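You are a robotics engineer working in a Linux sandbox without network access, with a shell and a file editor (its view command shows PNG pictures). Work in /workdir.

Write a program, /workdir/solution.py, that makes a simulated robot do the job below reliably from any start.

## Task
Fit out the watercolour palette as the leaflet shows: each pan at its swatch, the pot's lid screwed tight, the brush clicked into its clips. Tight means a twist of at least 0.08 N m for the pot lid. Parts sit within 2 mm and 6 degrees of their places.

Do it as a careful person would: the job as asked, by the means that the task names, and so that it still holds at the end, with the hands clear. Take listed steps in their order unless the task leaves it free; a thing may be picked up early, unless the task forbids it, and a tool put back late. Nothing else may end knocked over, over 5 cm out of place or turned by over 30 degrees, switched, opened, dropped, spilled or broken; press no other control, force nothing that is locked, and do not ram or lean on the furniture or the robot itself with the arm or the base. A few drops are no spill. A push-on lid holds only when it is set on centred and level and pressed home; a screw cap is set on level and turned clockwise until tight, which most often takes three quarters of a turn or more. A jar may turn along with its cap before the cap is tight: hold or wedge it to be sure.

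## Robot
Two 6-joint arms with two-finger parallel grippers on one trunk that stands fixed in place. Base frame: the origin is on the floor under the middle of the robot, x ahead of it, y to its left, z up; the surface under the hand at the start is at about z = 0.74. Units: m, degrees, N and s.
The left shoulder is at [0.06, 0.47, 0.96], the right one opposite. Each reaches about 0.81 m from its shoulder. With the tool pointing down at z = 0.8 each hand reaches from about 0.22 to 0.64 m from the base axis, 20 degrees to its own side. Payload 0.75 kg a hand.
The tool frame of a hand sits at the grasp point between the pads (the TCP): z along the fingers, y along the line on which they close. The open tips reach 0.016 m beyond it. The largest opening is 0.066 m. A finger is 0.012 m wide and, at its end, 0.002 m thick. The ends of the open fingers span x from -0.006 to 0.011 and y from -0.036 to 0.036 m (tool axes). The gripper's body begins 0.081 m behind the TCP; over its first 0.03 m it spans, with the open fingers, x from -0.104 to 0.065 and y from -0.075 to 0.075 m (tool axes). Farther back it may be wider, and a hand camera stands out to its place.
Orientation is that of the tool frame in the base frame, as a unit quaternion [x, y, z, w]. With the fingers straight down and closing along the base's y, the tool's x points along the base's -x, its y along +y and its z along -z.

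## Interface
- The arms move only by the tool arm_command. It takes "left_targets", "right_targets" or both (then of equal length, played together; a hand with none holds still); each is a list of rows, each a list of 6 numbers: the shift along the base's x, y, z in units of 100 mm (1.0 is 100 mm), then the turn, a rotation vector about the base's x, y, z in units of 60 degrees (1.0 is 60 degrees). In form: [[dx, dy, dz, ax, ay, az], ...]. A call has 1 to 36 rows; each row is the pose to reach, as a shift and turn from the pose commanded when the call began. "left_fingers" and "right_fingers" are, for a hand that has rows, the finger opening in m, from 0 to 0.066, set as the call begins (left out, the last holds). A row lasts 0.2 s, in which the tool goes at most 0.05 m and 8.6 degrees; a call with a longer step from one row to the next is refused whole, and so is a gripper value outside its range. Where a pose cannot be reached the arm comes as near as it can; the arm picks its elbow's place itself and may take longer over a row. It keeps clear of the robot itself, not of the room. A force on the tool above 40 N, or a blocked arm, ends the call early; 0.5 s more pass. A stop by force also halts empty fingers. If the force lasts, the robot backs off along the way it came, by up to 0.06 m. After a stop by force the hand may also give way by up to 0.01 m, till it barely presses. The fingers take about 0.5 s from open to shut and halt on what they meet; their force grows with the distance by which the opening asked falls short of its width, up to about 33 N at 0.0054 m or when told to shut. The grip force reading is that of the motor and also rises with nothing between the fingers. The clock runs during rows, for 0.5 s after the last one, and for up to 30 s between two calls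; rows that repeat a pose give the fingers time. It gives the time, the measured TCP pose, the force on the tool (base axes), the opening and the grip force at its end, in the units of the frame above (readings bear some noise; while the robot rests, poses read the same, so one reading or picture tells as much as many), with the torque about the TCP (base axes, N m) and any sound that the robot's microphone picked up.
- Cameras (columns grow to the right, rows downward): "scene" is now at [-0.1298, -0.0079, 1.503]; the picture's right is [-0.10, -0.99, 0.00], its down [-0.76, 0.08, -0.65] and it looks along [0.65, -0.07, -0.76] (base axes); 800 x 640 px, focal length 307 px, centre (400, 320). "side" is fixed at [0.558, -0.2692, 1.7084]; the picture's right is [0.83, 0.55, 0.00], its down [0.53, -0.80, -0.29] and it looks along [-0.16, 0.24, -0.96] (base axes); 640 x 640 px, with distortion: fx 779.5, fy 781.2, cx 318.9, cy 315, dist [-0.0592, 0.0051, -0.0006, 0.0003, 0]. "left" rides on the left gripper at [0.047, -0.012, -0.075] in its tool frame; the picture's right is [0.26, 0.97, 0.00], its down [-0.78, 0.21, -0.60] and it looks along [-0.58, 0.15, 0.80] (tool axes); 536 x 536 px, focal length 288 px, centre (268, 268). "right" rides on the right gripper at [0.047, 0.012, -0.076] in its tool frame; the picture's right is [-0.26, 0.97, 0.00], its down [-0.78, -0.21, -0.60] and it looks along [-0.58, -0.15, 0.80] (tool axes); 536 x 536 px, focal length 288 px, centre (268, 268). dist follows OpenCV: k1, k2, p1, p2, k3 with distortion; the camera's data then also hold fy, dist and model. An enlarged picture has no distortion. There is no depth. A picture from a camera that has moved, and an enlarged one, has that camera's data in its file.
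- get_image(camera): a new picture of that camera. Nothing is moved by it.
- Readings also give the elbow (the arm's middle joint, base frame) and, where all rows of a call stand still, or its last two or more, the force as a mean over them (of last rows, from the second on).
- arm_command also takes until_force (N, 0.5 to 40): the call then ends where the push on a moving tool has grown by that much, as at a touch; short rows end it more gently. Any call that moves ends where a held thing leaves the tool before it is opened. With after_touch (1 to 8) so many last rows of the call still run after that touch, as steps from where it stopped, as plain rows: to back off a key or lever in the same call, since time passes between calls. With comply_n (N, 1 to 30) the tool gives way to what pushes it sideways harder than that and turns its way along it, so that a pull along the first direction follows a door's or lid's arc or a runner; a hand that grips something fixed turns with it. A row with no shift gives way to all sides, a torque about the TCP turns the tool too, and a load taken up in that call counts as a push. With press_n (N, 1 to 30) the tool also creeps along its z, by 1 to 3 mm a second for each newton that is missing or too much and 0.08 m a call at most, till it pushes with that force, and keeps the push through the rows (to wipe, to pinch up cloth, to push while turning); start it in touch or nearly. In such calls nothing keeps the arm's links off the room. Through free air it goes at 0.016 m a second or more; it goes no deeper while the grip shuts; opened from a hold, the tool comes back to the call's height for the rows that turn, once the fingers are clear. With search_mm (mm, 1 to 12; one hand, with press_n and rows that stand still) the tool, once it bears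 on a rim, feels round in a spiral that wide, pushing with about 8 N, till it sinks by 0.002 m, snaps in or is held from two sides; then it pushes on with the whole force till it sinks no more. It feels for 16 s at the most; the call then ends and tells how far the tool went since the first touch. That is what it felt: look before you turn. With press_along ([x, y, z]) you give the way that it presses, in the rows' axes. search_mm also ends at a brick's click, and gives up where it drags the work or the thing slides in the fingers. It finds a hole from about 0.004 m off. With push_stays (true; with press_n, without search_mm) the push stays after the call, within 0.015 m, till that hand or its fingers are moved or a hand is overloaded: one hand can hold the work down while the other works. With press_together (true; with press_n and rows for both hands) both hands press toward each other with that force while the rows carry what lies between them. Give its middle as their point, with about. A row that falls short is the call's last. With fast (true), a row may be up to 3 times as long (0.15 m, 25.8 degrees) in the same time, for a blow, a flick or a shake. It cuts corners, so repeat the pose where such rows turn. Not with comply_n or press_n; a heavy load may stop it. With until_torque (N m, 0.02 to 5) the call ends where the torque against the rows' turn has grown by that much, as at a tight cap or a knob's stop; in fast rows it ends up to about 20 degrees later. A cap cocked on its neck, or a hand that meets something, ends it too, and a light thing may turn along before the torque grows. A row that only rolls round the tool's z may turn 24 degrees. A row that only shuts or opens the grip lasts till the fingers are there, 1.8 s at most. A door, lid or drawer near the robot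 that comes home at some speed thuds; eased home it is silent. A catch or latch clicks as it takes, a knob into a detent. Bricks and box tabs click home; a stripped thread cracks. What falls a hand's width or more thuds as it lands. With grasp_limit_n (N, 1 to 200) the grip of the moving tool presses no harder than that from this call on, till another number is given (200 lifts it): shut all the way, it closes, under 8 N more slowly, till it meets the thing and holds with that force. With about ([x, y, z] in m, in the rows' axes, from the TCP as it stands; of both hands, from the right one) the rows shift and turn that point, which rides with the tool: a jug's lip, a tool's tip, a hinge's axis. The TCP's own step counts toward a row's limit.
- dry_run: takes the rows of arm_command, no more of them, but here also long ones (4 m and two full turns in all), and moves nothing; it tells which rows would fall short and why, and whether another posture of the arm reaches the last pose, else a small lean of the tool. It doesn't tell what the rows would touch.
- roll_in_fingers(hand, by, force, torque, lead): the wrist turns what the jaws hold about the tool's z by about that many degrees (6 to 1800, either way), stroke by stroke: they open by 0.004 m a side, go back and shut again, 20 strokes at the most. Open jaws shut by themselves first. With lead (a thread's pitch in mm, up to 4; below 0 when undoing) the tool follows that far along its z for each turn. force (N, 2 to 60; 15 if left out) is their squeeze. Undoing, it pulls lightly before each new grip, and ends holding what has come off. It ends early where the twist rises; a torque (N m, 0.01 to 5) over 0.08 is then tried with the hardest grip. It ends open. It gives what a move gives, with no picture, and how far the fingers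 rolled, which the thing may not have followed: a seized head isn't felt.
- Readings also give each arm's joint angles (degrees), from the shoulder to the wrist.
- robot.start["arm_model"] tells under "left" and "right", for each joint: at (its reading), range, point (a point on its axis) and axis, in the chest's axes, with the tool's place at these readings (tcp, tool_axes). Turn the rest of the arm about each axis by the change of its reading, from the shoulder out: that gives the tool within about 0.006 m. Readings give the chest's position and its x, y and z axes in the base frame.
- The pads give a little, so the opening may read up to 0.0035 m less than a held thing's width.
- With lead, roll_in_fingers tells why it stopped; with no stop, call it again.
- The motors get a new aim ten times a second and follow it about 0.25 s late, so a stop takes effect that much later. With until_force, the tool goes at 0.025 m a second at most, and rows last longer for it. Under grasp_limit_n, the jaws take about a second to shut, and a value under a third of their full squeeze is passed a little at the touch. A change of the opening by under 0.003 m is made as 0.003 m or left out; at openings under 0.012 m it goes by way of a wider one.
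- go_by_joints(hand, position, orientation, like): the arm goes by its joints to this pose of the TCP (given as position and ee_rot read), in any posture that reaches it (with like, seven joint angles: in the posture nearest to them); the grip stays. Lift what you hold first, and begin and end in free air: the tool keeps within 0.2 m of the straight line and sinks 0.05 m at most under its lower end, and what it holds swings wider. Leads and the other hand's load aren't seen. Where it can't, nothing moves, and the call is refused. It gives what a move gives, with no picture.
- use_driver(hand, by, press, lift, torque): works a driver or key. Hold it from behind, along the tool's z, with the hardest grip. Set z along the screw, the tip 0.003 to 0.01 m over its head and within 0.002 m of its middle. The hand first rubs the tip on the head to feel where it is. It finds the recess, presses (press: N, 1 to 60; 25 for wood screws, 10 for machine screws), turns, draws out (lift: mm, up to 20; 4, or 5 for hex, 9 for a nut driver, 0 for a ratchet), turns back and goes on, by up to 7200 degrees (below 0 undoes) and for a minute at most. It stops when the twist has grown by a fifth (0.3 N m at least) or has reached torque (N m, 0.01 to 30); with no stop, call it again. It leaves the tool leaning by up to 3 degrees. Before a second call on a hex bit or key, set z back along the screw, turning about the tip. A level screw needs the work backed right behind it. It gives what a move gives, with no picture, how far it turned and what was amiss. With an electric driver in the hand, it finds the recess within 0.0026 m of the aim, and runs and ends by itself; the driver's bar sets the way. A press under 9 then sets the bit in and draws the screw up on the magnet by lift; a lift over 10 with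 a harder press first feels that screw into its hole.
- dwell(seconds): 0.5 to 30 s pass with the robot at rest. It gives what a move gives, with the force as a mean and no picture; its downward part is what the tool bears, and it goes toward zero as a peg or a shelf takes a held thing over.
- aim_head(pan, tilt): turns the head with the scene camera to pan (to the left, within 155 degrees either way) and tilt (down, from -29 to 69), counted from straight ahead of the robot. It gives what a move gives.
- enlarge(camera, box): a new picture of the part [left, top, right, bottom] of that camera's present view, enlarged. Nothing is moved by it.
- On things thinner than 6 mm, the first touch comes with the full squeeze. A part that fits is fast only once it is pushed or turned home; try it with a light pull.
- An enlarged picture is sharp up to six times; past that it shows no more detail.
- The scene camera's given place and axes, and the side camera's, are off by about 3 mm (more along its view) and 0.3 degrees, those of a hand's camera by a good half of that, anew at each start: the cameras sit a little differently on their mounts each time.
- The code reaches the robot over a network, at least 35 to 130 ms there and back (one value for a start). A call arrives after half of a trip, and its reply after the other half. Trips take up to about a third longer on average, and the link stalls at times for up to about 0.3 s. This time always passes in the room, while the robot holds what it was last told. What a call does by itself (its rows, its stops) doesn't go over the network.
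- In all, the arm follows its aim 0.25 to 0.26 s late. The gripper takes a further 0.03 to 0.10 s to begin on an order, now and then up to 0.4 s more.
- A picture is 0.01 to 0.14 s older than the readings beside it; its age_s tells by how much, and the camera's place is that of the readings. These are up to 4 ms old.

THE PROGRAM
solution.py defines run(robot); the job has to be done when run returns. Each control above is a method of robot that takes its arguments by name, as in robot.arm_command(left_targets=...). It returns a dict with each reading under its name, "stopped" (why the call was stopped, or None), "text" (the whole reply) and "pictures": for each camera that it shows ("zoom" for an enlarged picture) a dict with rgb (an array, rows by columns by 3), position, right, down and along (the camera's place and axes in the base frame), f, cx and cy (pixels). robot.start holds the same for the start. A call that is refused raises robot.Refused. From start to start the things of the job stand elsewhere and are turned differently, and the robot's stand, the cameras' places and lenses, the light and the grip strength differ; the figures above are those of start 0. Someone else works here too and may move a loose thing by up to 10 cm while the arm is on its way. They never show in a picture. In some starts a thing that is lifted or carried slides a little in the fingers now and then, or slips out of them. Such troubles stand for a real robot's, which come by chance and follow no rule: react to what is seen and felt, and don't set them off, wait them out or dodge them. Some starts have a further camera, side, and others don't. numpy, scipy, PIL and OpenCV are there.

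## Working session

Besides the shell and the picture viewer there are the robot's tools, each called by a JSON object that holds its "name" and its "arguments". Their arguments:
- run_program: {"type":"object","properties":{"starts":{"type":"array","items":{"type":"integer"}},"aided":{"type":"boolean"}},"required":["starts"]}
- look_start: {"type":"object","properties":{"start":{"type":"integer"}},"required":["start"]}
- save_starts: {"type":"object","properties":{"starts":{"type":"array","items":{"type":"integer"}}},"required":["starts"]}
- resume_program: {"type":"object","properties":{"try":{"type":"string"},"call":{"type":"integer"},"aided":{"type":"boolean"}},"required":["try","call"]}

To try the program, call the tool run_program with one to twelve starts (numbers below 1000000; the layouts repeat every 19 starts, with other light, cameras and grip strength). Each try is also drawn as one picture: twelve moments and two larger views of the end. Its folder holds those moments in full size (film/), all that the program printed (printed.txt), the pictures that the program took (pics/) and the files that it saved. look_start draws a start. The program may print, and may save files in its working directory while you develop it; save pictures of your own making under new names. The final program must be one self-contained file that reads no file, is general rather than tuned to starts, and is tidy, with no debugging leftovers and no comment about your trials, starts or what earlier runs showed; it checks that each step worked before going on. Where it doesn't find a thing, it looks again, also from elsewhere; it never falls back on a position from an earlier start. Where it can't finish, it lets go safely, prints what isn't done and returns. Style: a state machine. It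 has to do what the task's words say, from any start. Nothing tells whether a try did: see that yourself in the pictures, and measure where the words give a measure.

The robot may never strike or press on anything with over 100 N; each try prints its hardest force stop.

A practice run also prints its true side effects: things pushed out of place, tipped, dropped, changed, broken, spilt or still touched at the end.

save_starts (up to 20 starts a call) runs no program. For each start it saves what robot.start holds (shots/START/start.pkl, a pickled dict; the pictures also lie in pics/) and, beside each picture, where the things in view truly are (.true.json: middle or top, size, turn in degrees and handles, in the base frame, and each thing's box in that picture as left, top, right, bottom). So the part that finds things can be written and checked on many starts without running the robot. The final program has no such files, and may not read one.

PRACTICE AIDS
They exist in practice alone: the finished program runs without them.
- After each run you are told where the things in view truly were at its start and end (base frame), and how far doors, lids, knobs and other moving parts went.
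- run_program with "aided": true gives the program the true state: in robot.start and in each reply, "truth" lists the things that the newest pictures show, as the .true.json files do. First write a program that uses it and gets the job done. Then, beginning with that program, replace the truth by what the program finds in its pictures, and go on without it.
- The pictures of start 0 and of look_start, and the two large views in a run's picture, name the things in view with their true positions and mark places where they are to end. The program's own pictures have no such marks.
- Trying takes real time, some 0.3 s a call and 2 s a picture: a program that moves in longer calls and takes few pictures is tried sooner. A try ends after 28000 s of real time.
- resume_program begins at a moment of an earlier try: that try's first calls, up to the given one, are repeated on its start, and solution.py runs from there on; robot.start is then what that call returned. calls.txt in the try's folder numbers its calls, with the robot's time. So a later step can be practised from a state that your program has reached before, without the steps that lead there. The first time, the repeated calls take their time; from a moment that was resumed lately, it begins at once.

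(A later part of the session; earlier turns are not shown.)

{"name": "run_program", "arguments": {"starts": [0], "aided": true}}

```text
start 0: the program ran to its end; ended at 3 s after 13 calls; force stops 0; side effects: none; picture: runs/002_start0/film.png
truly, at the start (base frame, m): watercolour palette middle [0.425, -0.052, 0.748], turned -90.0 degrees; paint pan middle [0.427, 0.194, 0.747], turned -132.0 degrees; paint pan middle [0.382, 0.134, 0.747], turned -66.0 degrees; paint pan middle [0.515, 0.13, 0.747], turned 42.0 degrees; paint pan middle [0.24, 0.167, 0.747], turned -173.0 degrees; paint pan middle [0.324, 0.186, 0.747], turned 129.0 degrees; paint pan middle [0.503, 0.217, 0.747], turned -152.0 degrees; paint pan middle [0.281, 0.253, 0.747], turned -100.0 degrees; paint pan middle [0.452, 0.117, 0.747], turned 52.0 degrees; mixing dish middle [0.52, -0.226, 0.748], turned 1.0 degrees; water pot middle [0.397, -0.234, 0.759], turned -22.0 degrees; pot lid middle [0.31, -0.332, 0.746], turned 164.0 degrees; travel brush middle [0.239, -0.191, 0.752], turned -101.0 degrees; brush rest middle [0.24, -0.187, 0.746], turned -101.0 degrees; mould rib middle [0.282, 0.355, 0.747], turned -90.0 degrees; mould rib middle [0.282, 0.4, 0.747], turned -90.0 degrees
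truly, at the end (base frame, m): watercolour palette middle [0.425, -0.052, 0.748], turned -90.0 degrees; paint pan middle [0.427, 0.194, 0.747], turned -132.0 degrees; paint pan middle [0.382, 0.134, 0.747], turned -66.0 degrees; paint pan middle [0.515, 0.13, 0.747], turned 42.0 degrees; paint pan middle [0.24, 0.167, 0.747], turned -173.0 degrees; paint pan middle [0.324, 0.186, 0.747], turned 129.0 degrees; paint pan middle [0.503, 0.217, 0.747], turned -152.0 degrees; paint pan middle [0.281, 0.253, 0.747], turned -100.0 degrees; paint pan middle [0.452, 0.117, 0.747], turned 52.0 degrees; mixing dish middle [0.52, -0.226, 0.748], turned 1.0 degrees; water pot middle [0.397, -0.234, 0.759], turned -22.0 degrees; pot lid middle [0.31, -0.332, 0.746], turned 164.0 degrees; travel brush middle [0.239, -0.191, 0.752], turned -101.0 degrees; mould rib middle [0.282, 0.355, 0.747], turned -90.0 degrees; mould rib middle [0.282, 0.4, 0.747], turned -90.0 degrees; mould rib middle [0.282, 0.445, 0.747], turned -90.0 degrees
 784.0, 'cy': 1042.3, 'age_s': 0.02, 'rgb': (640, 800, 3)}
9.14 times; it has an f, cx and cy of its own {'position': array([-0.1298, -0.008 ,  1.503 ]), 'right': array([-0.1024, -0.9947,  0.    ]), 'down': array([-0.755 ,  0.0777, -0.6511]), 'along': array([ 0.6477, -0.0666, -0.759 ]), 'f': 2804.4, 'cx': 217.1, 'cy': 1069.7, 'age_s': 0.024, 'rgb': (640, 800, 3)}
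9.14 times; it has an f, cx and cy of its own {'position': array([-0.1298, -0.0079,  1.503 ]), 'right': array([-0.1024, -0.9947,  0.    ]), 'down': array([-0.755 ,  0.0777, -0.6511]), 'along': array([ 0.6477, -0.0666, -0.759 ]), 'f': 2804.4, 'cx': 756.6, 'cy': 777.1, 'age_s': 0.028, 'rgb': (640, 800, 3)}
9.14 times; it has an f, cx and cy of its own {'position': array([-0.1298, -0.0079,  1.503 ]), 'right': array([-0.1024, -0.9947,  0.    ]), 'down': array([-0.755 ,  0.0777, -0.6511]), 'along': array([ 0.6477, -0.0666, -0.759 ]), 'f': 2804.4, 'cx': 226.3, 'cy': 813.7, 'age_s': 0.041, 'rgb': (640, 800, 3)}
5.82 times; it has an f, cx and cy of its own {'position': array([-0.1298, -0.008 ,  1.503 ]), 'right': array([-0.1024, -0.9947,  0.    ]), 'down': array([-0.755 ,  0.0777, -0.6511]), 'along': array([ 0.6477, -0.0666, -0.759 ]), 'f': 1784.6, 'cx': 429.1, 'cy': 192.0, 'age_s': 0.022, 'rgb': (640, 800, 3)}
5.82 times; it has an f, cx and cy of its own {'position': array([-0.1298, -0.0079,  1.503 ]), 'right': array([-0.1024, -0.9947,  0.    ]), 'down': array([-0.755 ,  0.0777, -0.6511]), 'along': array([ 0.6477, -0.0666, -0.759 ]), 'f': 1784.6, 'cx': 21.8, 'cy': 104.7, 'age_s': 0.025, 'rgb': (640, 800, 3)}
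2.27 times; it has an f, cx and cy of its own {'position': array([ 0.558 , -0.2692,  1.7084]), 'right': array([0.8335, 0.5525, 0.    ]), 'down': array([ 0.5283, -0.7971, -0.2923]), 'along': array([-0.1615,  0.2436, -0.9563]), 'f': 1772.9, 'cx': 303.7, 'cy': 255.7, 'age_s': 0.059, 'rgb': (640, 640, 3)}
4.22 times; it has an f, cx and cy of its own {'position': array([ 0.558 , -0.2692,  1.7084]), 'right': array([0.8335, 0.5525, 0.    ]), 'down': array([ 0.5283, -0.7971, -0.2923]), 'along': array([-0.1615,  0.2436, -0.9563]), 'f': 3285.8, 'cx': 1061.7, 'cy': 158.4, 'age_s': 0.073, 'rgb': (640, 640, 3)}
4.20 times; it has an f, cx and cy of its own {'position': array([ 0.558 , -0.2692,  1.7084]), 'right': array([0.8335, 0.5525, 0.    ]), 'down': array([ 0.5283, -0.7971, -0.2923]), 'along': array([-0.1615,  0.2436, -0.9563]), 'f': 3276.9, 'cx': 946.6, 'cy': -301.9, 'age_s': 0.076, 'rgb': (640, 640, 3)}
```

```bash
cd /workdir; ls -R runs/002_start0; cat runs/002_start0/printed.txt | cut -c1-1500 | head -60; cat runs/002_start0/calls.txt | cut -c1-300
```

```text
runs/002_start0:
calls.txt
film
film.png
pics
printed.txt
solution.py

runs/002_start0/film:
00_0s.png
01_0s.png
02_0s.png
03_2s.png
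04_2s.png
05_2s.png
06_2s.png
07_2s.png
08_2s.png
09_3s.png
10_3s.png
11_3s.png

runs/002_start0/pics:
000_left.json
000_left.png
000_right.json
000_right.png
000_scene.json
000_scene.png
000_side.json
000_side.png
002_scene.json
002_scene.png
003_zoom.json
003_zoom.png
004_zoom.json
004_zoom.png
005_zoom.json
005_zoom.png
006_zoom.json
006_zoom.png
007_zoom.json
007_zoom.png
008_zoom.json
008_zoom.png
009_zoom.json
009_zoom.png
010_side.json
010_side.png
011_zoom.json
011_zoom.png
012_zoom.json
012_zoom.png
013_zoom.json
013_zoom.png
[{'name': 'watercolour palette', 'centre': [0.425, -0.052, 0.748], 'size': [0.24, 0.22, 0.017], 'yaw': -90.0, 'tilt': 0, 'foot_top_z': [0.74, 0.757]}, {'name': 'paint pan', 'centre': [0.427, 0.194, 0.747], 'size': [0.024, 0.036, 0.014], 'yaw': -132.0, 'tilt': 0, 'foot_top_z': [0.74, 0.754]}, {'name': 'paint pan', 'centre': [0.382, 0.134, 0.747], 'size': [0.024, 0.036, 0.014], 'yaw': -66.0, 'tilt': 0, 'foot_top_z': [0.74, 0.754]}, {'name': 'paint pan', 'centre': [0.515, 0.13, 0.747], 'size': [0.024, 0.036, 0.014], 'yaw': 42.0, 'tilt': 0, 'foot_top_z': [0.74, 0.754]}, {'name': 'paint pan', 'centre': [0.24, 0.167, 0.747], 'size': [0.024, 0.036, 0.014], 'yaw': -173.0, 'tilt': 0, 'foot_top_z': [0.74, 0.754]}, {'name': 'paint pan', 'centre': [0.324, 0.186, 0.747], 'size': [0.024, 0.036, 0.014], 'yaw': 129.0, 'tilt': 0, 'foot_top_z': [0.74, 0.754]}, {'name': 'paint pan', 'centre': [0.503, 0.217, 0.747], 'size': [0.024, 0.036, 0.014], 'yaw': -152.0, 'tilt': 0, 'foot_top_z': [0.74, 0.754]}, {'name': 'paint pan', 'centre': [0.281, 0.253, 0.747], 'size': [0.024, 0.036, 0.014], 'yaw': -100.0, 'tilt': 0, 'foot_top_z': [0.74, 0.754]}, {'name': 'paint pan', 'centre': [0.452, 0.117, 0.747], 'size': [0.024, 0.036, 0.014], 'yaw': 52.0, 'tilt': 0, 'foot_top_z':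 [0.74, 0.754]}, {'name': 'mixing dish', 'centre': [0.52, -0.226, 0.748], 'size': [0.1, 0.04, 0.016], 'yaw': 1.0, 'tilt': 0, 'foot_top_z': [0.74, 0.756]}, {'name': 'water pot', 'centre': [0.397, -0.234, 0.759], 'size': [0.041, 0.041, 0.03
time: 2.2
left_position: [0.3309, 0.3236, 1.0346]
left_ee_rot: [0.002, 1.0, 0.001, -0.004]
left_wrist_force: [6.3, -3.9, 2.1]
left_ft_torque: [-0.1, -0.2, 0.01]
left_finger_gap: 0.0659
left_grip_force: 0.1
left_joint angles: [28.3, -9.2, 0.0, 105.1, 0.2, 84.5, 28.0]
left_elbow: [0.0698, 0.4651, 1.266]
right_position: [0.3789, -0.38, 1.0306]
right_ee_rot: [-0.001, 1.0, -0.001, -0.005]
right_wrist_force: [7.6, 1.5, 1.7]
right_ft_torque: [-0.02, -0.25, -0.02]
right_finger_gap: 0.0659
right_grip_force: 0.1
right_joint angles: [15.7, -4.6, 0.0, 101.0, 0.0, 84.2, 15.6]
right_elbow: [0.094, -0.4599, 1.2641]
left joints allow a turn about the tool's z of: [200.0, -140.0]
right joints allow a turn about the tool's z of: [160.0, -190.0]
chest position: [0.0001, 0.0, 0.9599]
chest axes: [[1.0, 0.0, 0.0], [0.0, 1.0, 0.0], [0.0, 0.0, 1.0]]
head pan, tilt: [-5.9, 49.4] ['stopped', 'text', 'time', 'left_position', 'left_ee_rot', 'left_wrist_force', 'left_ft_torque', 'left_finger_gap', 'left_grip_force', 'left_joint angles', 'left_elbow', 'right_position', 'right_ee_rot', 'right_wrist_force', 'right_ft_torque', 'right_finger_gap', 'right_grip_force', 'right_joint angles', 'right_elbow', "left joints allow a turn about the tool's z of", "right joints allow a turn about the tool's z of", 'chest position', 'chest axes', 'head pan, tilt', 'truth', 'pictures'] []
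taken
4.27 times; it has an f, cx and cy of its own {'position': array([-0.1298, -0.008 ,  1.503 ]), 'right': array([-0.1024, -0.9947,  0.    ]), 'down': array([-0.755 ,  0.0777, -0.6511]), 'along': array([ 0.6477, -0.0666, -0.759 ]), 'f': 1308.7, 'cx': 446.9, 'cy': 610.1, 'age_s': 0.05, 'rgb': (640, 800, 3)}
9.14 times; it has an f, cx and cy of its own {'position': array([-0.1298, -0.0079,  1.503 ]), 'right': array([-0.1024, -0.9947,  0.    ]), 'down': array([-0.755 ,  0.0777, -0.6511]), 'along': array([ 0.6477, -0.0667, -0.759 ]), 'f': 2804.4, 'cx': 784.0, 'cy': 1042.3, 'age_s': 0.02, 'rgb': (640, 800, 3)}
9.14 times; it has an f, cx and cy of its own {'position': array([-0.1298, -0.008 ,  1.503 ]), 'right': array([-0.1024, -0.9947,  0.    ]), 'down': array([-0.755 ,  0.0777, -0.6511]), 'along': array([ 0.6477, -0.0666, -0.759 ]), 'f': 2804.4, 'cx': 217.1, 'cy': 1069.7, 'age_s': 0.024, 'rgb': (640, 800, 3)}
9.14 times; it has an f, cx and cy of its own {'position': array([-0.1298, -0.0079,  1.503 ]), 'right': array([-0.1024, -0.9947,  0.    ]), 'down': array([-0.755 ,  0.0777, -0.6511]), 'along': array([ 0.6477, -0.0666, -0.759 ]), 'f': 2804.4, 'cx': 756.6, 'cy': 777.1, 'age_s': 0.028, 'rgb': (640, 800, 3)}
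9.14 times; it has an f, cx and cy of its own {'position': array([-0.1298, -0.0079,  1.503 ]), 'right': array([-0.1024, -0.9947,  0.    ]), 'down': array([-0.755 ,  0.0777, -0.6511]), 'along': array([ 0.6477, -0.0666, -0.759 ]), 'f': 2804.4, 'cx': 226.3, 'cy': 813.7, 'age_s': 0.041, 'rgb': (640, 800, 3)}
5.82 times; it has an f, cx and cy of its own {'position': array([-0.1298, -0.008 ,  1.503 ]), 'right': array([-0.1024, -0.9947,  0.    ]), 'down': array([-0.755 ,  0.0777, -0.6511]), 'along': array([ 0.6477, -0.0666, -0.759 ]), 'f': 1784.6, 'cx': 429.1, 'cy': 192.0, 'age_s': 0.022, 'rgb': (640, 800, 3)}
5.82 times; it has an f, cx and cy of its own {'position': array([-0.1298, -0.0079,  1.503 ]), 'right': array([-0.1024, -0.9947,  0.    ]), 'down': array([-0.755 ,  0.0777, -0.6511]), 'along': array([ 0.6477, -0.0666, -0.759 ]), 'f': 1784.6, 'cx': 21.8, 'cy': 104.7, 'age_s': 0.025, 'rgb': (640, 800, 3)}
2.27 times; it has an f, cx and cy of its own {'position': array([ 0.558 , -0.2692,  1.7084]), 'right': array([0.8335, 0.5525, 0.    ]), 'down': array([ 0.5283, -0.7971, -0.2923]), 'along': array([-0.1615,  0.2436, -0.9563]), 'f': 1772.9, 'cx': 303.7, 'cy': 255.7, 'age_s': 0.059, 'rgb': (640, 640, 3)}
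4.22 times; it has an f, cx and cy of its own {'position': array([ 0.558 , -0.2692,  1.7084]), 'right': array([0.8335, 0.5525, 0.    ]), 'down': array([ 0.5283, -0.7971, -0.2923]), 'along': array([-0.1615,  0.2436, -0.9563]), 'f': 3285.8, 'cx': 1061.7, 'cy': 158.4, 'age_s': 0.073, 'rgb': (640, 640, 3)}
4.20 times; it has an f, cx and cy of its own {'position': array([ 0.558 , -0.2692,  1.7084]), 'right': array([0.8335, 0.5525, 0.    ]), 'down': array([ 0.5283, -0.7971, -0.2923]), 'along': array([-0.1615,  0.2436, -0.9563]), 'f': 3276.9, 'cx': 946.6, 'cy': -301.9, 'age_s': 0.076, 'rgb': (640, 640, 3)}
1 2.2 s arm_command
2 2.3 s get_image
3 2.3 s enlarge
4 2.4 s enlarge
5 2.5 s enlarge
6 2.5 s enlarge
7 2.6 s enlarge
8 2.7 s enlarge
9 2.8 s enlarge
10 2.9 s get_image
11 3.0 s enlarge
12 3.1 s enlarge
13 3.2 s enlarge
```

View /workdir/runs/002_start0/film.png

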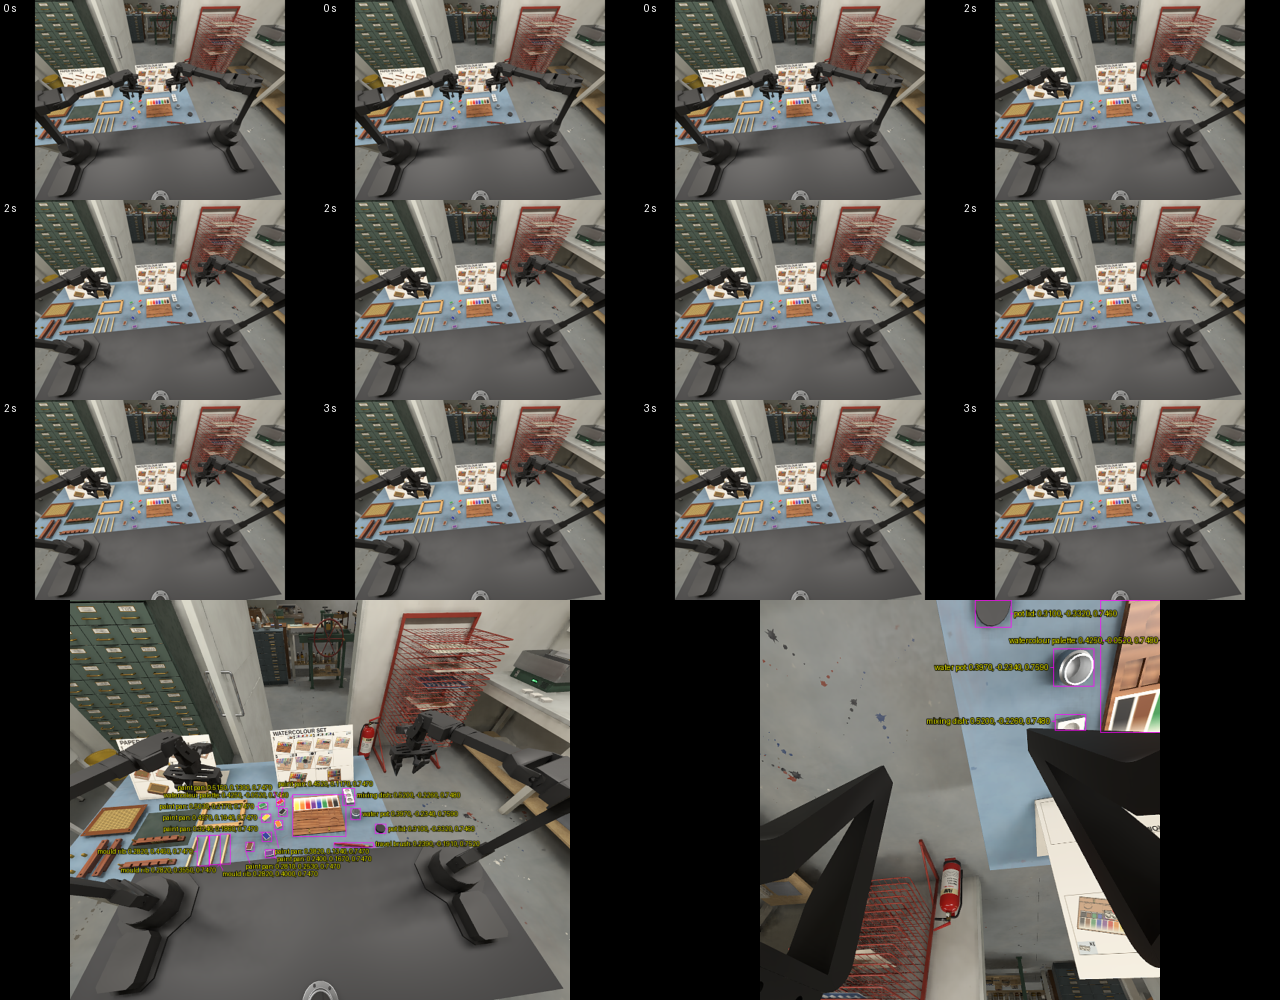

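```bash
cd /workdir/runs/002_start0/pics; python3 -c "
import cv2,numpy as np
i=[cv2.imread(f'00{k}_zoom.png') for k in (4,5,6,7)]
cv2.imwrite('/workdir/v/a.png',np.vstack([np.hstack(i[:2]),np.hstack(i[2:])]))
i=[cv2.imread(f'0{k:02d}_zoom.png') for k in (8,9,11,12,13)]
cv2.imwrite('/workdir/v/b.png',np.vstack([np.hstack(i[:2]+[np.zeros((640,320,3),np.uint8)]),np.hstack(i[2:])]))
"
```

```text
(no output)
```

View /workdir/v/a.png

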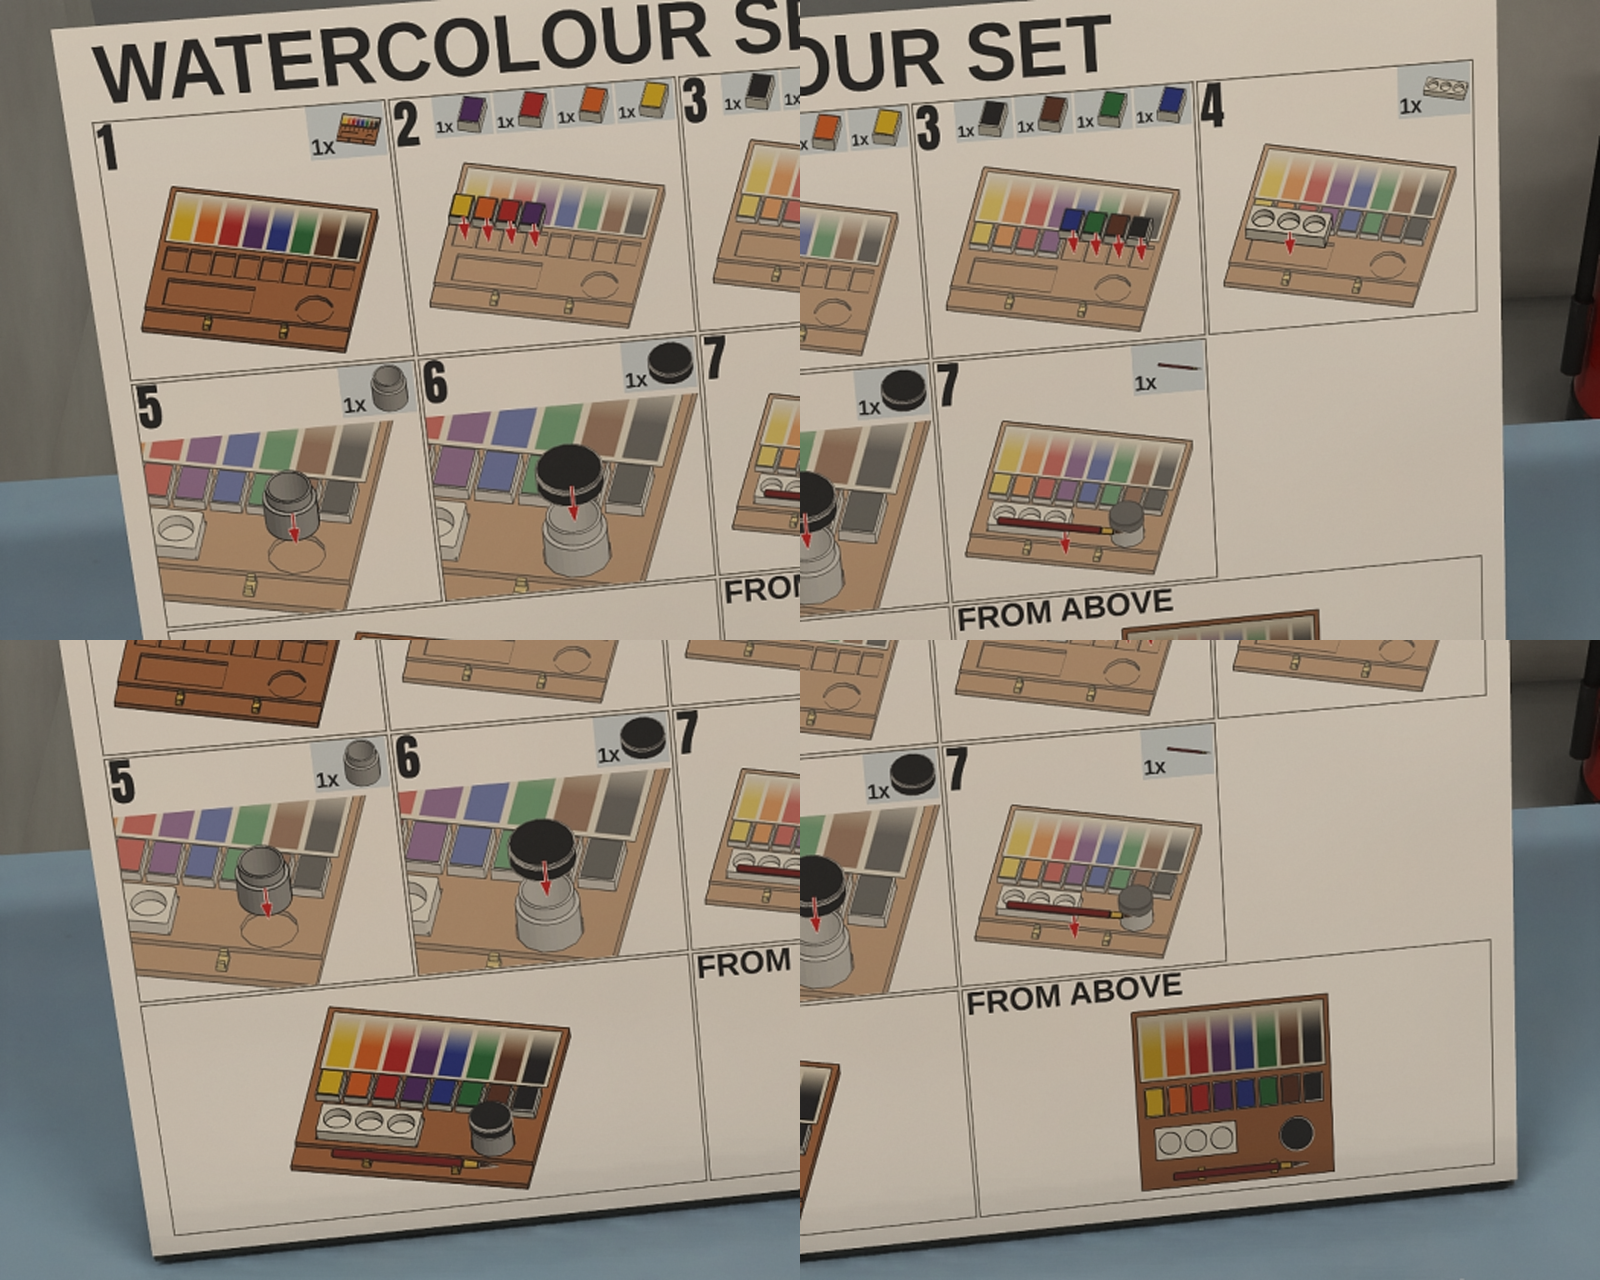

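View /workdir/v/b.png

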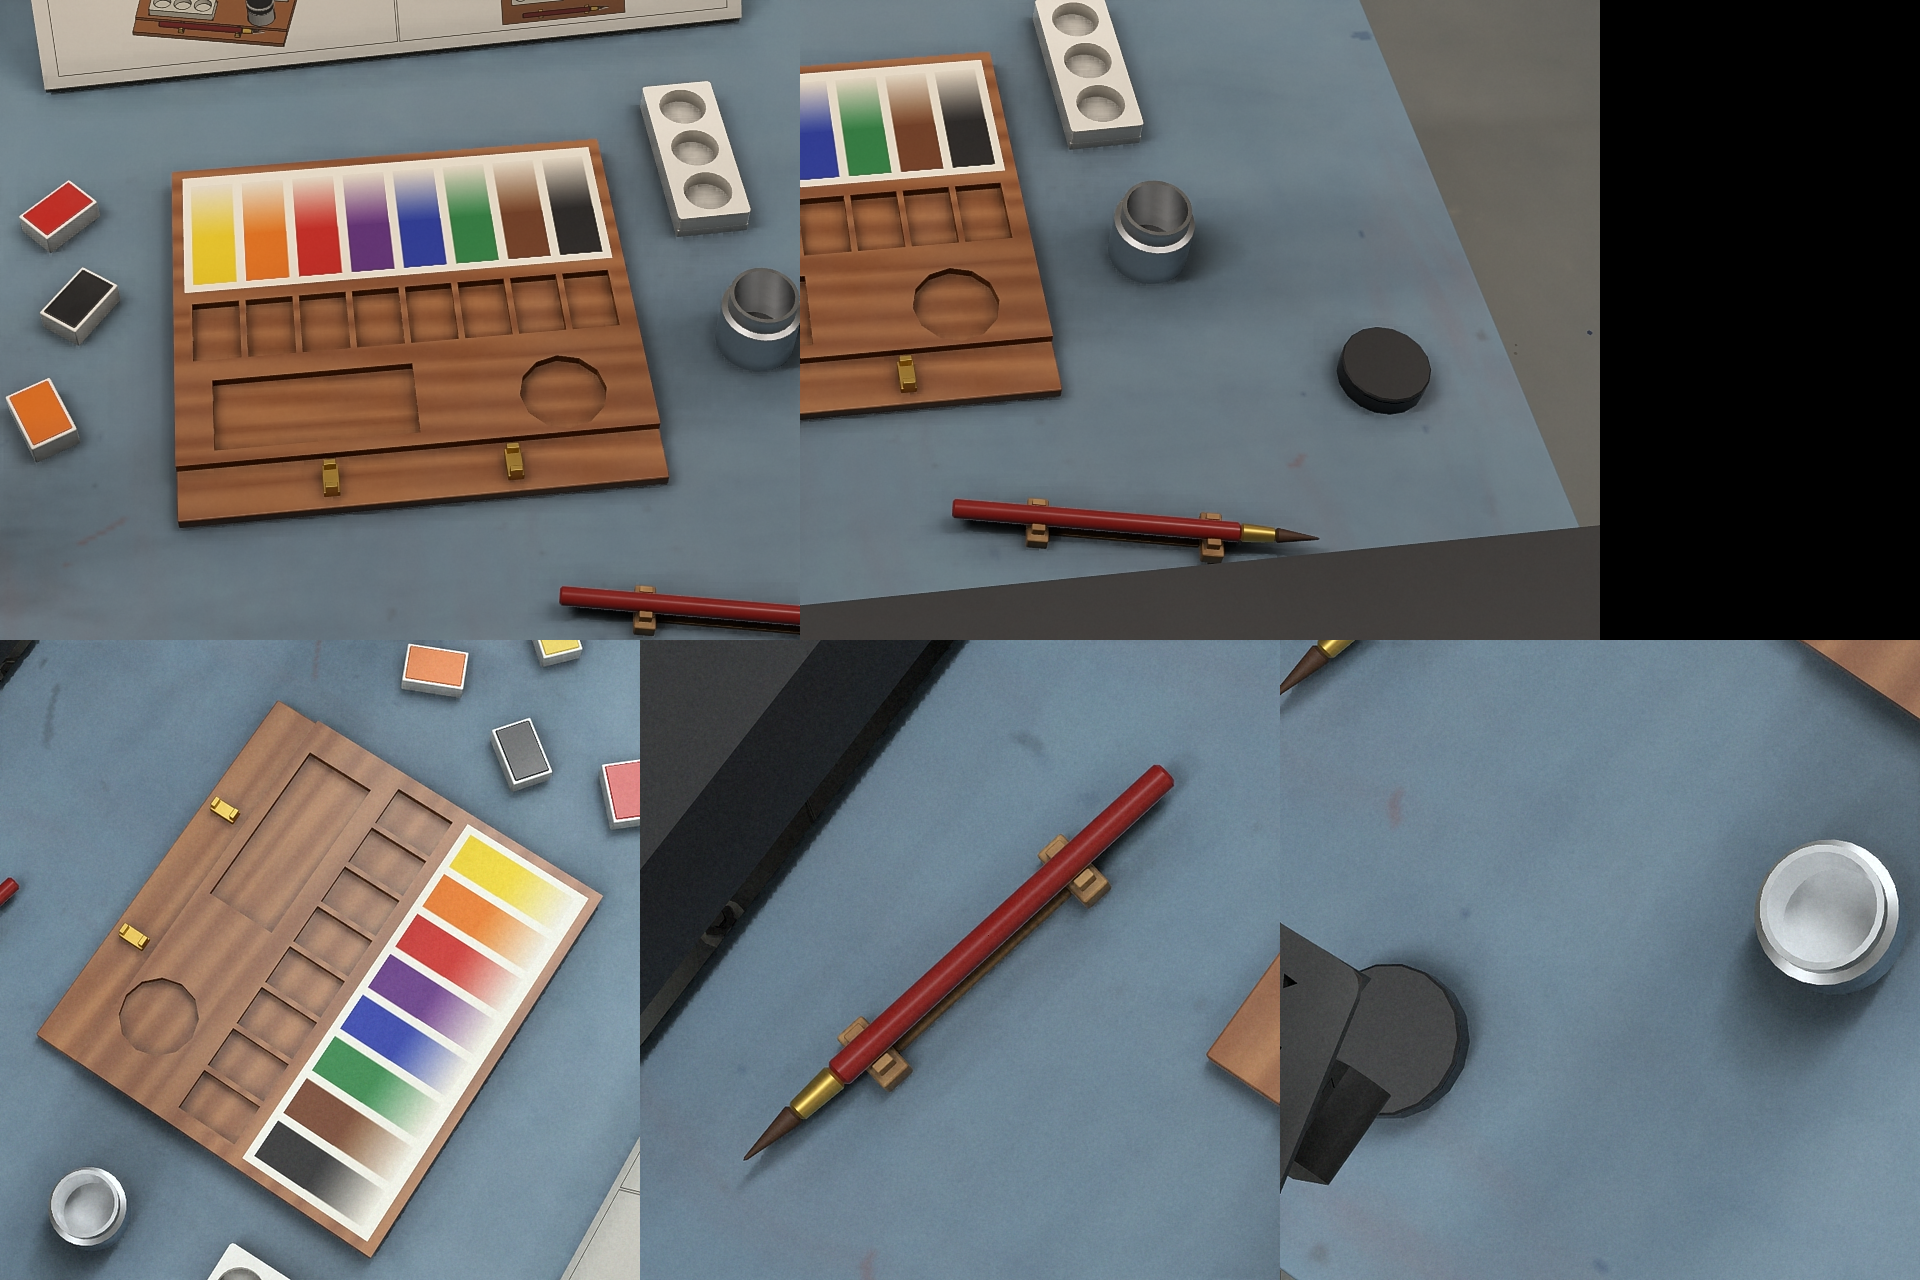

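```bash
mkdir -p /workdir/dev; cd /workdir; cat > dev/base.py <<'E'
import numpy as np, cv2, time, pickle
from scipy.spatial.transform import Rotation as Rot
def rv(v): return Rot.from_rotvec(v).as_matrix()
def logr(R): return Rot.from_matrix(R).as_rotvec()
DOWN=np.diag([-1.,1,-1])
def Rz(d): return rv([0,0,np.radians(d)])
def Ry(d): return rv([0,np.radians(d),0])
def Rx(d): return rv([np.radians(d),0,0])
class Bot:
    def __init__(s,robot):
        s.r=robot; s.last=robot.start; s.log=[]; s.n=0
        s.cmd={h:s.read(h) for h in('left','right')}
    def read(s,h):
        return np.array(s.last[h+'_position'],float),Rot.from_quat(s.last[h+'_ee_rot']).as_matrix()
    def call(s,name,**k):
        r=getattr(s.r,name)(**k); s.n+=1
        if 'left_position' in r: s.last=r
        s.log.append(dict(n=s.n,name=name,args=k,cmd=dict(s.cmd),res={a:b for a,b in r.items() if a!='pictures'},cams={c:{a:b for a,b in p.items() if a!='rgb'} for c,p in r.get('pictures',{}).items()}))
        return r
    def move(s,h,p=None,R=None,n=None,hold=0,step=0.03,fing=None,**k):
        p0,R0=s.cmd[h]
        p=p0 if p is None else np.array(p,float); R=R0 if R is None else R
        w=logr(R@R0.T); d=p-p0
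        n=n or int(max(1,np.ceil(np.linalg.norm(d)/step),np.ceil(np.degrees(np.linalg.norm(w))/8)))
        rows=[list(d*(i+1)/n*10)+list(np.degrees(w)*(i+1)/n/60) for i in range(n)]
        rows+=[rows[-1]]*hold
        s.cmd[h]=(p,R)
        k[h+'_targets']=[[float(x) for x in r] for r in rows]
        if fing is not None:k[h+'_fingers']=fing
        return s.call('arm_command',**k)
    def save(s): pickle.dump(s.log,open('log.pkl','wb'))
E
cat > dev/e1.py <<'E'
def run(robot):
    b=Bot(robot)
    try:
        b.move('left',[0.3,0.3,1.0],DOWN)
        h='right'
        for p,yaw,t in [([0.40,-0.10,0.92],0,0),([0.40,-0.10,0.85],0,0),([0.43,-0.10,0.80],90,0),([0.43,-0.05,0.78],90,0),([0.43,0.0,0.78],90,-20),([0.43,0.04,0.78],90,-30),([0.37,-0.13,0.82],45,0),([0.33,-0.05,0.79],0,0),([0.33,-0.10,0.85],-90,0),([0.43,-0.15,0.80],-90,0)]:
            r=b.move(h,p,Rz(yaw)@DOWN@Ry(t),hold=2)
            print(p,yaw,t,r['stopped'],r['right_position'],r['right_joint angles'],r['right_wrist_force'])
            b.call('get_image',camera=h)
        b.move(h,[0.40,-0.10,0.85],DOWN,hold=2)
        for ax in range(3):
            for d in [1]*8+[-1]*16+[1]*8:
                p=b.cmd[h][0].copy(); p[ax]+=d*0.001
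                r=b.move(h,p)
                print(ax,np.round(p*1000,1),np.round((b.read(h)[0]-p)*1000,1),r['right_joint angles'],r['right_wrist_force'])
        for f in (0.036,0.024,0.009,0.0):
            r=b.move(h,hold=3,fing=f); print(f,r['right_finger_gap'],r['right_grip_force'])
            b.call('get_image',camera=h)
            b.call('enlarge',camera=h,box=[168,150,368,350])
        print(r['text'])
        r=b.call('dry_run',right_targets=[[2,2,0,0,0,0]]); print(r['text'],list(r))
        r=b.call('dry_run',right_targets=[[-1.9,1,-0.9,0,0,0]]); print(r['text'],list(r))
    finally: b.save()
E
cat dev/base.py dev/e1.py > solution.py
```

```text
(no output)
```

{"name": "run_program", "arguments": {"starts": [0]}}

```text
start 0: the program ran to its end; ended at 107 s after 132 calls; force stops 0; side effects: none; picture: runs/003_start0/film.png
truly, at the start (base frame, m): watercolour palette middle [0.425, -0.052, 0.748], turned -90.0 degrees; paint pan middle [0.427, 0.194, 0.747], turned -132.0 degrees; paint pan middle [0.382, 0.134, 0.747], turned -66.0 degrees; paint pan middle [0.515, 0.13, 0.747], turned 42.0 degrees; paint pan middle [0.24, 0.167, 0.747], turned -173.0 degrees; paint pan middle [0.324, 0.186, 0.747], turned 129.0 degrees; paint pan middle [0.503, 0.217, 0.747], turned -152.0 degrees; paint pan middle [0.281, 0.253, 0.747], turned -100.0 degrees; paint pan middle [0.452, 0.117, 0.747], turned 52.0 degrees; mixing dish middle [0.52, -0.226, 0.748], turned 1.0 degrees; water pot middle [0.397, -0.234, 0.759], turned -22.0 degrees; pot lid middle [0.31, -0.332, 0.746], turned 164.0 degrees; travel brush middle [0.239, -0.191, 0.752], turned -101.0 degrees; brush rest middle [0.24, -0.187, 0.746], turned -101.0 degrees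; mould rib middle [0.282, 0.355, 0.747], turned -90.0 degrees; mould rib middle [0.282, 0.4, 0.747], turned -90.0 degrees
truly, at the end (base frame, m): watercolour palette middle [0.427, -0.044, 0.748], turned -91.0 degrees; paint pan middle [0.427, 0.194, 0.747], turned -132.0 degrees; paint pan middle [0.382, 0.134, 0.747], turned -66.0 degrees; paint pan middle [0.515, 0.13, 0.747], turned 42.0 degrees; paint pan middle [0.24, 0.167, 0.747], turned -173.0 degrees; paint pan middle [0.324, 0.186, 0.747], turned 129.0 degrees; paint pan middle [0.503, 0.217, 0.747], turned -152.0 degrees; paint pan middle [0.281, 0.253, 0.747], turned -100.0 degrees; paint pan middle [0.452, 0.117, 0.747], turned 52.0 degrees; mixing dish middle [0.52, -0.226, 0.748], turned 1.0 degrees; water pot middle [0.397, -0.234, 0.759], turned -22.0 degrees; pot lid middle [0.31, -0.332, 0.746], turned 164.0 degrees; travel brush middle [0.239, -0.191, 0.752], turned -101.0 degrees; brush rest middle [0.24, -0.187, 0.746], turned -101.0 degrees; mould rib middle [0.282, 0.355, 0.747], turned -90.0 degrees; mould rib middle [0.282, 0.4, 0.747], turned -90.0 degrees
 [-0.3 -0.7  3.4] [47.4, 36.1, 0.0, 77.2, 0.1, 66.4, 47.3] [1.5, 0.4, 1.5]
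2 [ 400. -100.  845.] [-0.2 -0.5  4.1] [47.4, 36.1, 0.0, 77.2, 0.1, 66.3, 47.3] [0.4, 0.9, 2.1]
2 [ 400. -100.  844.] [-0.5 -0.6  4.7] [47.4, 36.1, 0.0, 77.2, 0.1, 66.3, 47.3] [-0.4, -0.1, 2.9]
2 [ 400. -100.  843.] [-0.3 -0.3  5.1] [47.4, 36.2, 0.0, 77.2, 0.1, 66.2, 47.3] [0.7, 1.0, 3.5]
2 [ 400. -100.  842.] [-0.2 -0.1  5. ] [47.4, 36.3, 0.0, 77.3, 0.1, 66.0, 47.3] [1.3, 1.8, 2.6]
2 [ 400. -100.  843.] [-0.2 -0.2  3.8] [47.4, 36.3, 0.0, 77.3, 0.1, 66.0, 47.3] [1.4, 2.2, 3.0]
2 [ 400. -100.  844.] [-0.3 -0.3  2.6] [47.4, 36.3, 0.0, 77.3, 0.1, 66.0, 47.3] [1.7, 1.3, 1.7]
2 [ 400. -100.  845.] [-0.2 -0.6  1.4] [47.4, 36.3, 0.0, 77.3, 0.1, 66.0, 47.3] [1.2, 1.1, 1.1]
2 [ 400. -100.  846.] [-0.4 -0.8  0.3] [47.4, 36.3, 0.0, 77.4, 0.0, 66.0, 47.3] [1.2, 1.6, -0.1]
2 [ 400. -100.  847.] [-1.3 -1.7 -0.8] [47.4, 36.3, 0.0, 77.4, 0.0, 66.3, 47.3] [-2.5, -2.3, 0.5]
2 [ 400. -100.  848.] [-1.4 -1.8 -1.9] [47.4, 36.3, 0.0, 77.4, 0.0, 66.3, 47.3] [0.2, 0.3, -0.1]
2 [ 400. -100.  849.] [-1.6 -2.1 -2.9] [47.4, 36.3, 0.0, 77.4, 0.0, 66.4, 47.3] [1.1, 1.9, -1.5]
2 [ 400. -100.  850.] [-2.3 -2.6 -3.9] [47.4, 36.3, 0.0, 77.4, 0.0, 66.7, 47.3] [-3.3, -2.0, -1.0]
0.036 0.0359 0.2
0.024 0.0239 0.1
0.009 0.008 0.0
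0.0 0.0 25.5
time: 106.9
left_position: [0.2983, 0.2992, 1.0029]
left_ee_rot: [-0.002, 1.0, -0.004, -0.001]
left_wrist_force: [-0.3, -0.5, 0.2]
left_mean force: [0.49, -0.44, -0.12]
left_ft_torque: [0.04, 0.03, -0.02]
left_finger_gap: 0.0659
left_grip_force: 0.1
left_joint angles: [35.4, -11.3, 0.0, 113.5, 0.4, 77.7, 35.4]
left_elbow: [0.06, 0.4699, 1.266]
right_position: [0.3984, -0.1029, 0.8471]
right_ee_rot: [-0.001, 1.0, -0.004, -0.001]
right_wrist_force: [-1.8, -2.2, -0.3]
right_mean force: [-1.84, -2.29, -0.73]
right_ft_torque: [0.11, -0.02, 0.01]
right_finger_gap: 0.0
right_grip_force: 25.5
right_joint angles: [47.4, 36.3, 0.0, 77.2, -0.2, 66.9, 47.4]
right_elbow: [0.2132, -0.3039, 1.166]
right joints allow a turn about the tool's z of: [120.0, -220.0]
chest position: [0.0001, 0.0, 0.9599]
chest axes: [[1.0, 0.0, 0.0], [0.0, 1.0, 0.0], [0.0, 0.0, 1.0]]
head pan, tilt: [-5.9, 49.4]
right hand would fall short: row 1 (row 1: joint 2 at its end (1 is at the shoulder); short by 0.184 m and 0.0 degrees; no clear posture reaches the last pose from here) ['stopped', 'text', 'right hand would fall short', 'pictures']
every row is in reach ['stopped', 'text', 'every row is in reach', 'pictures']
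```

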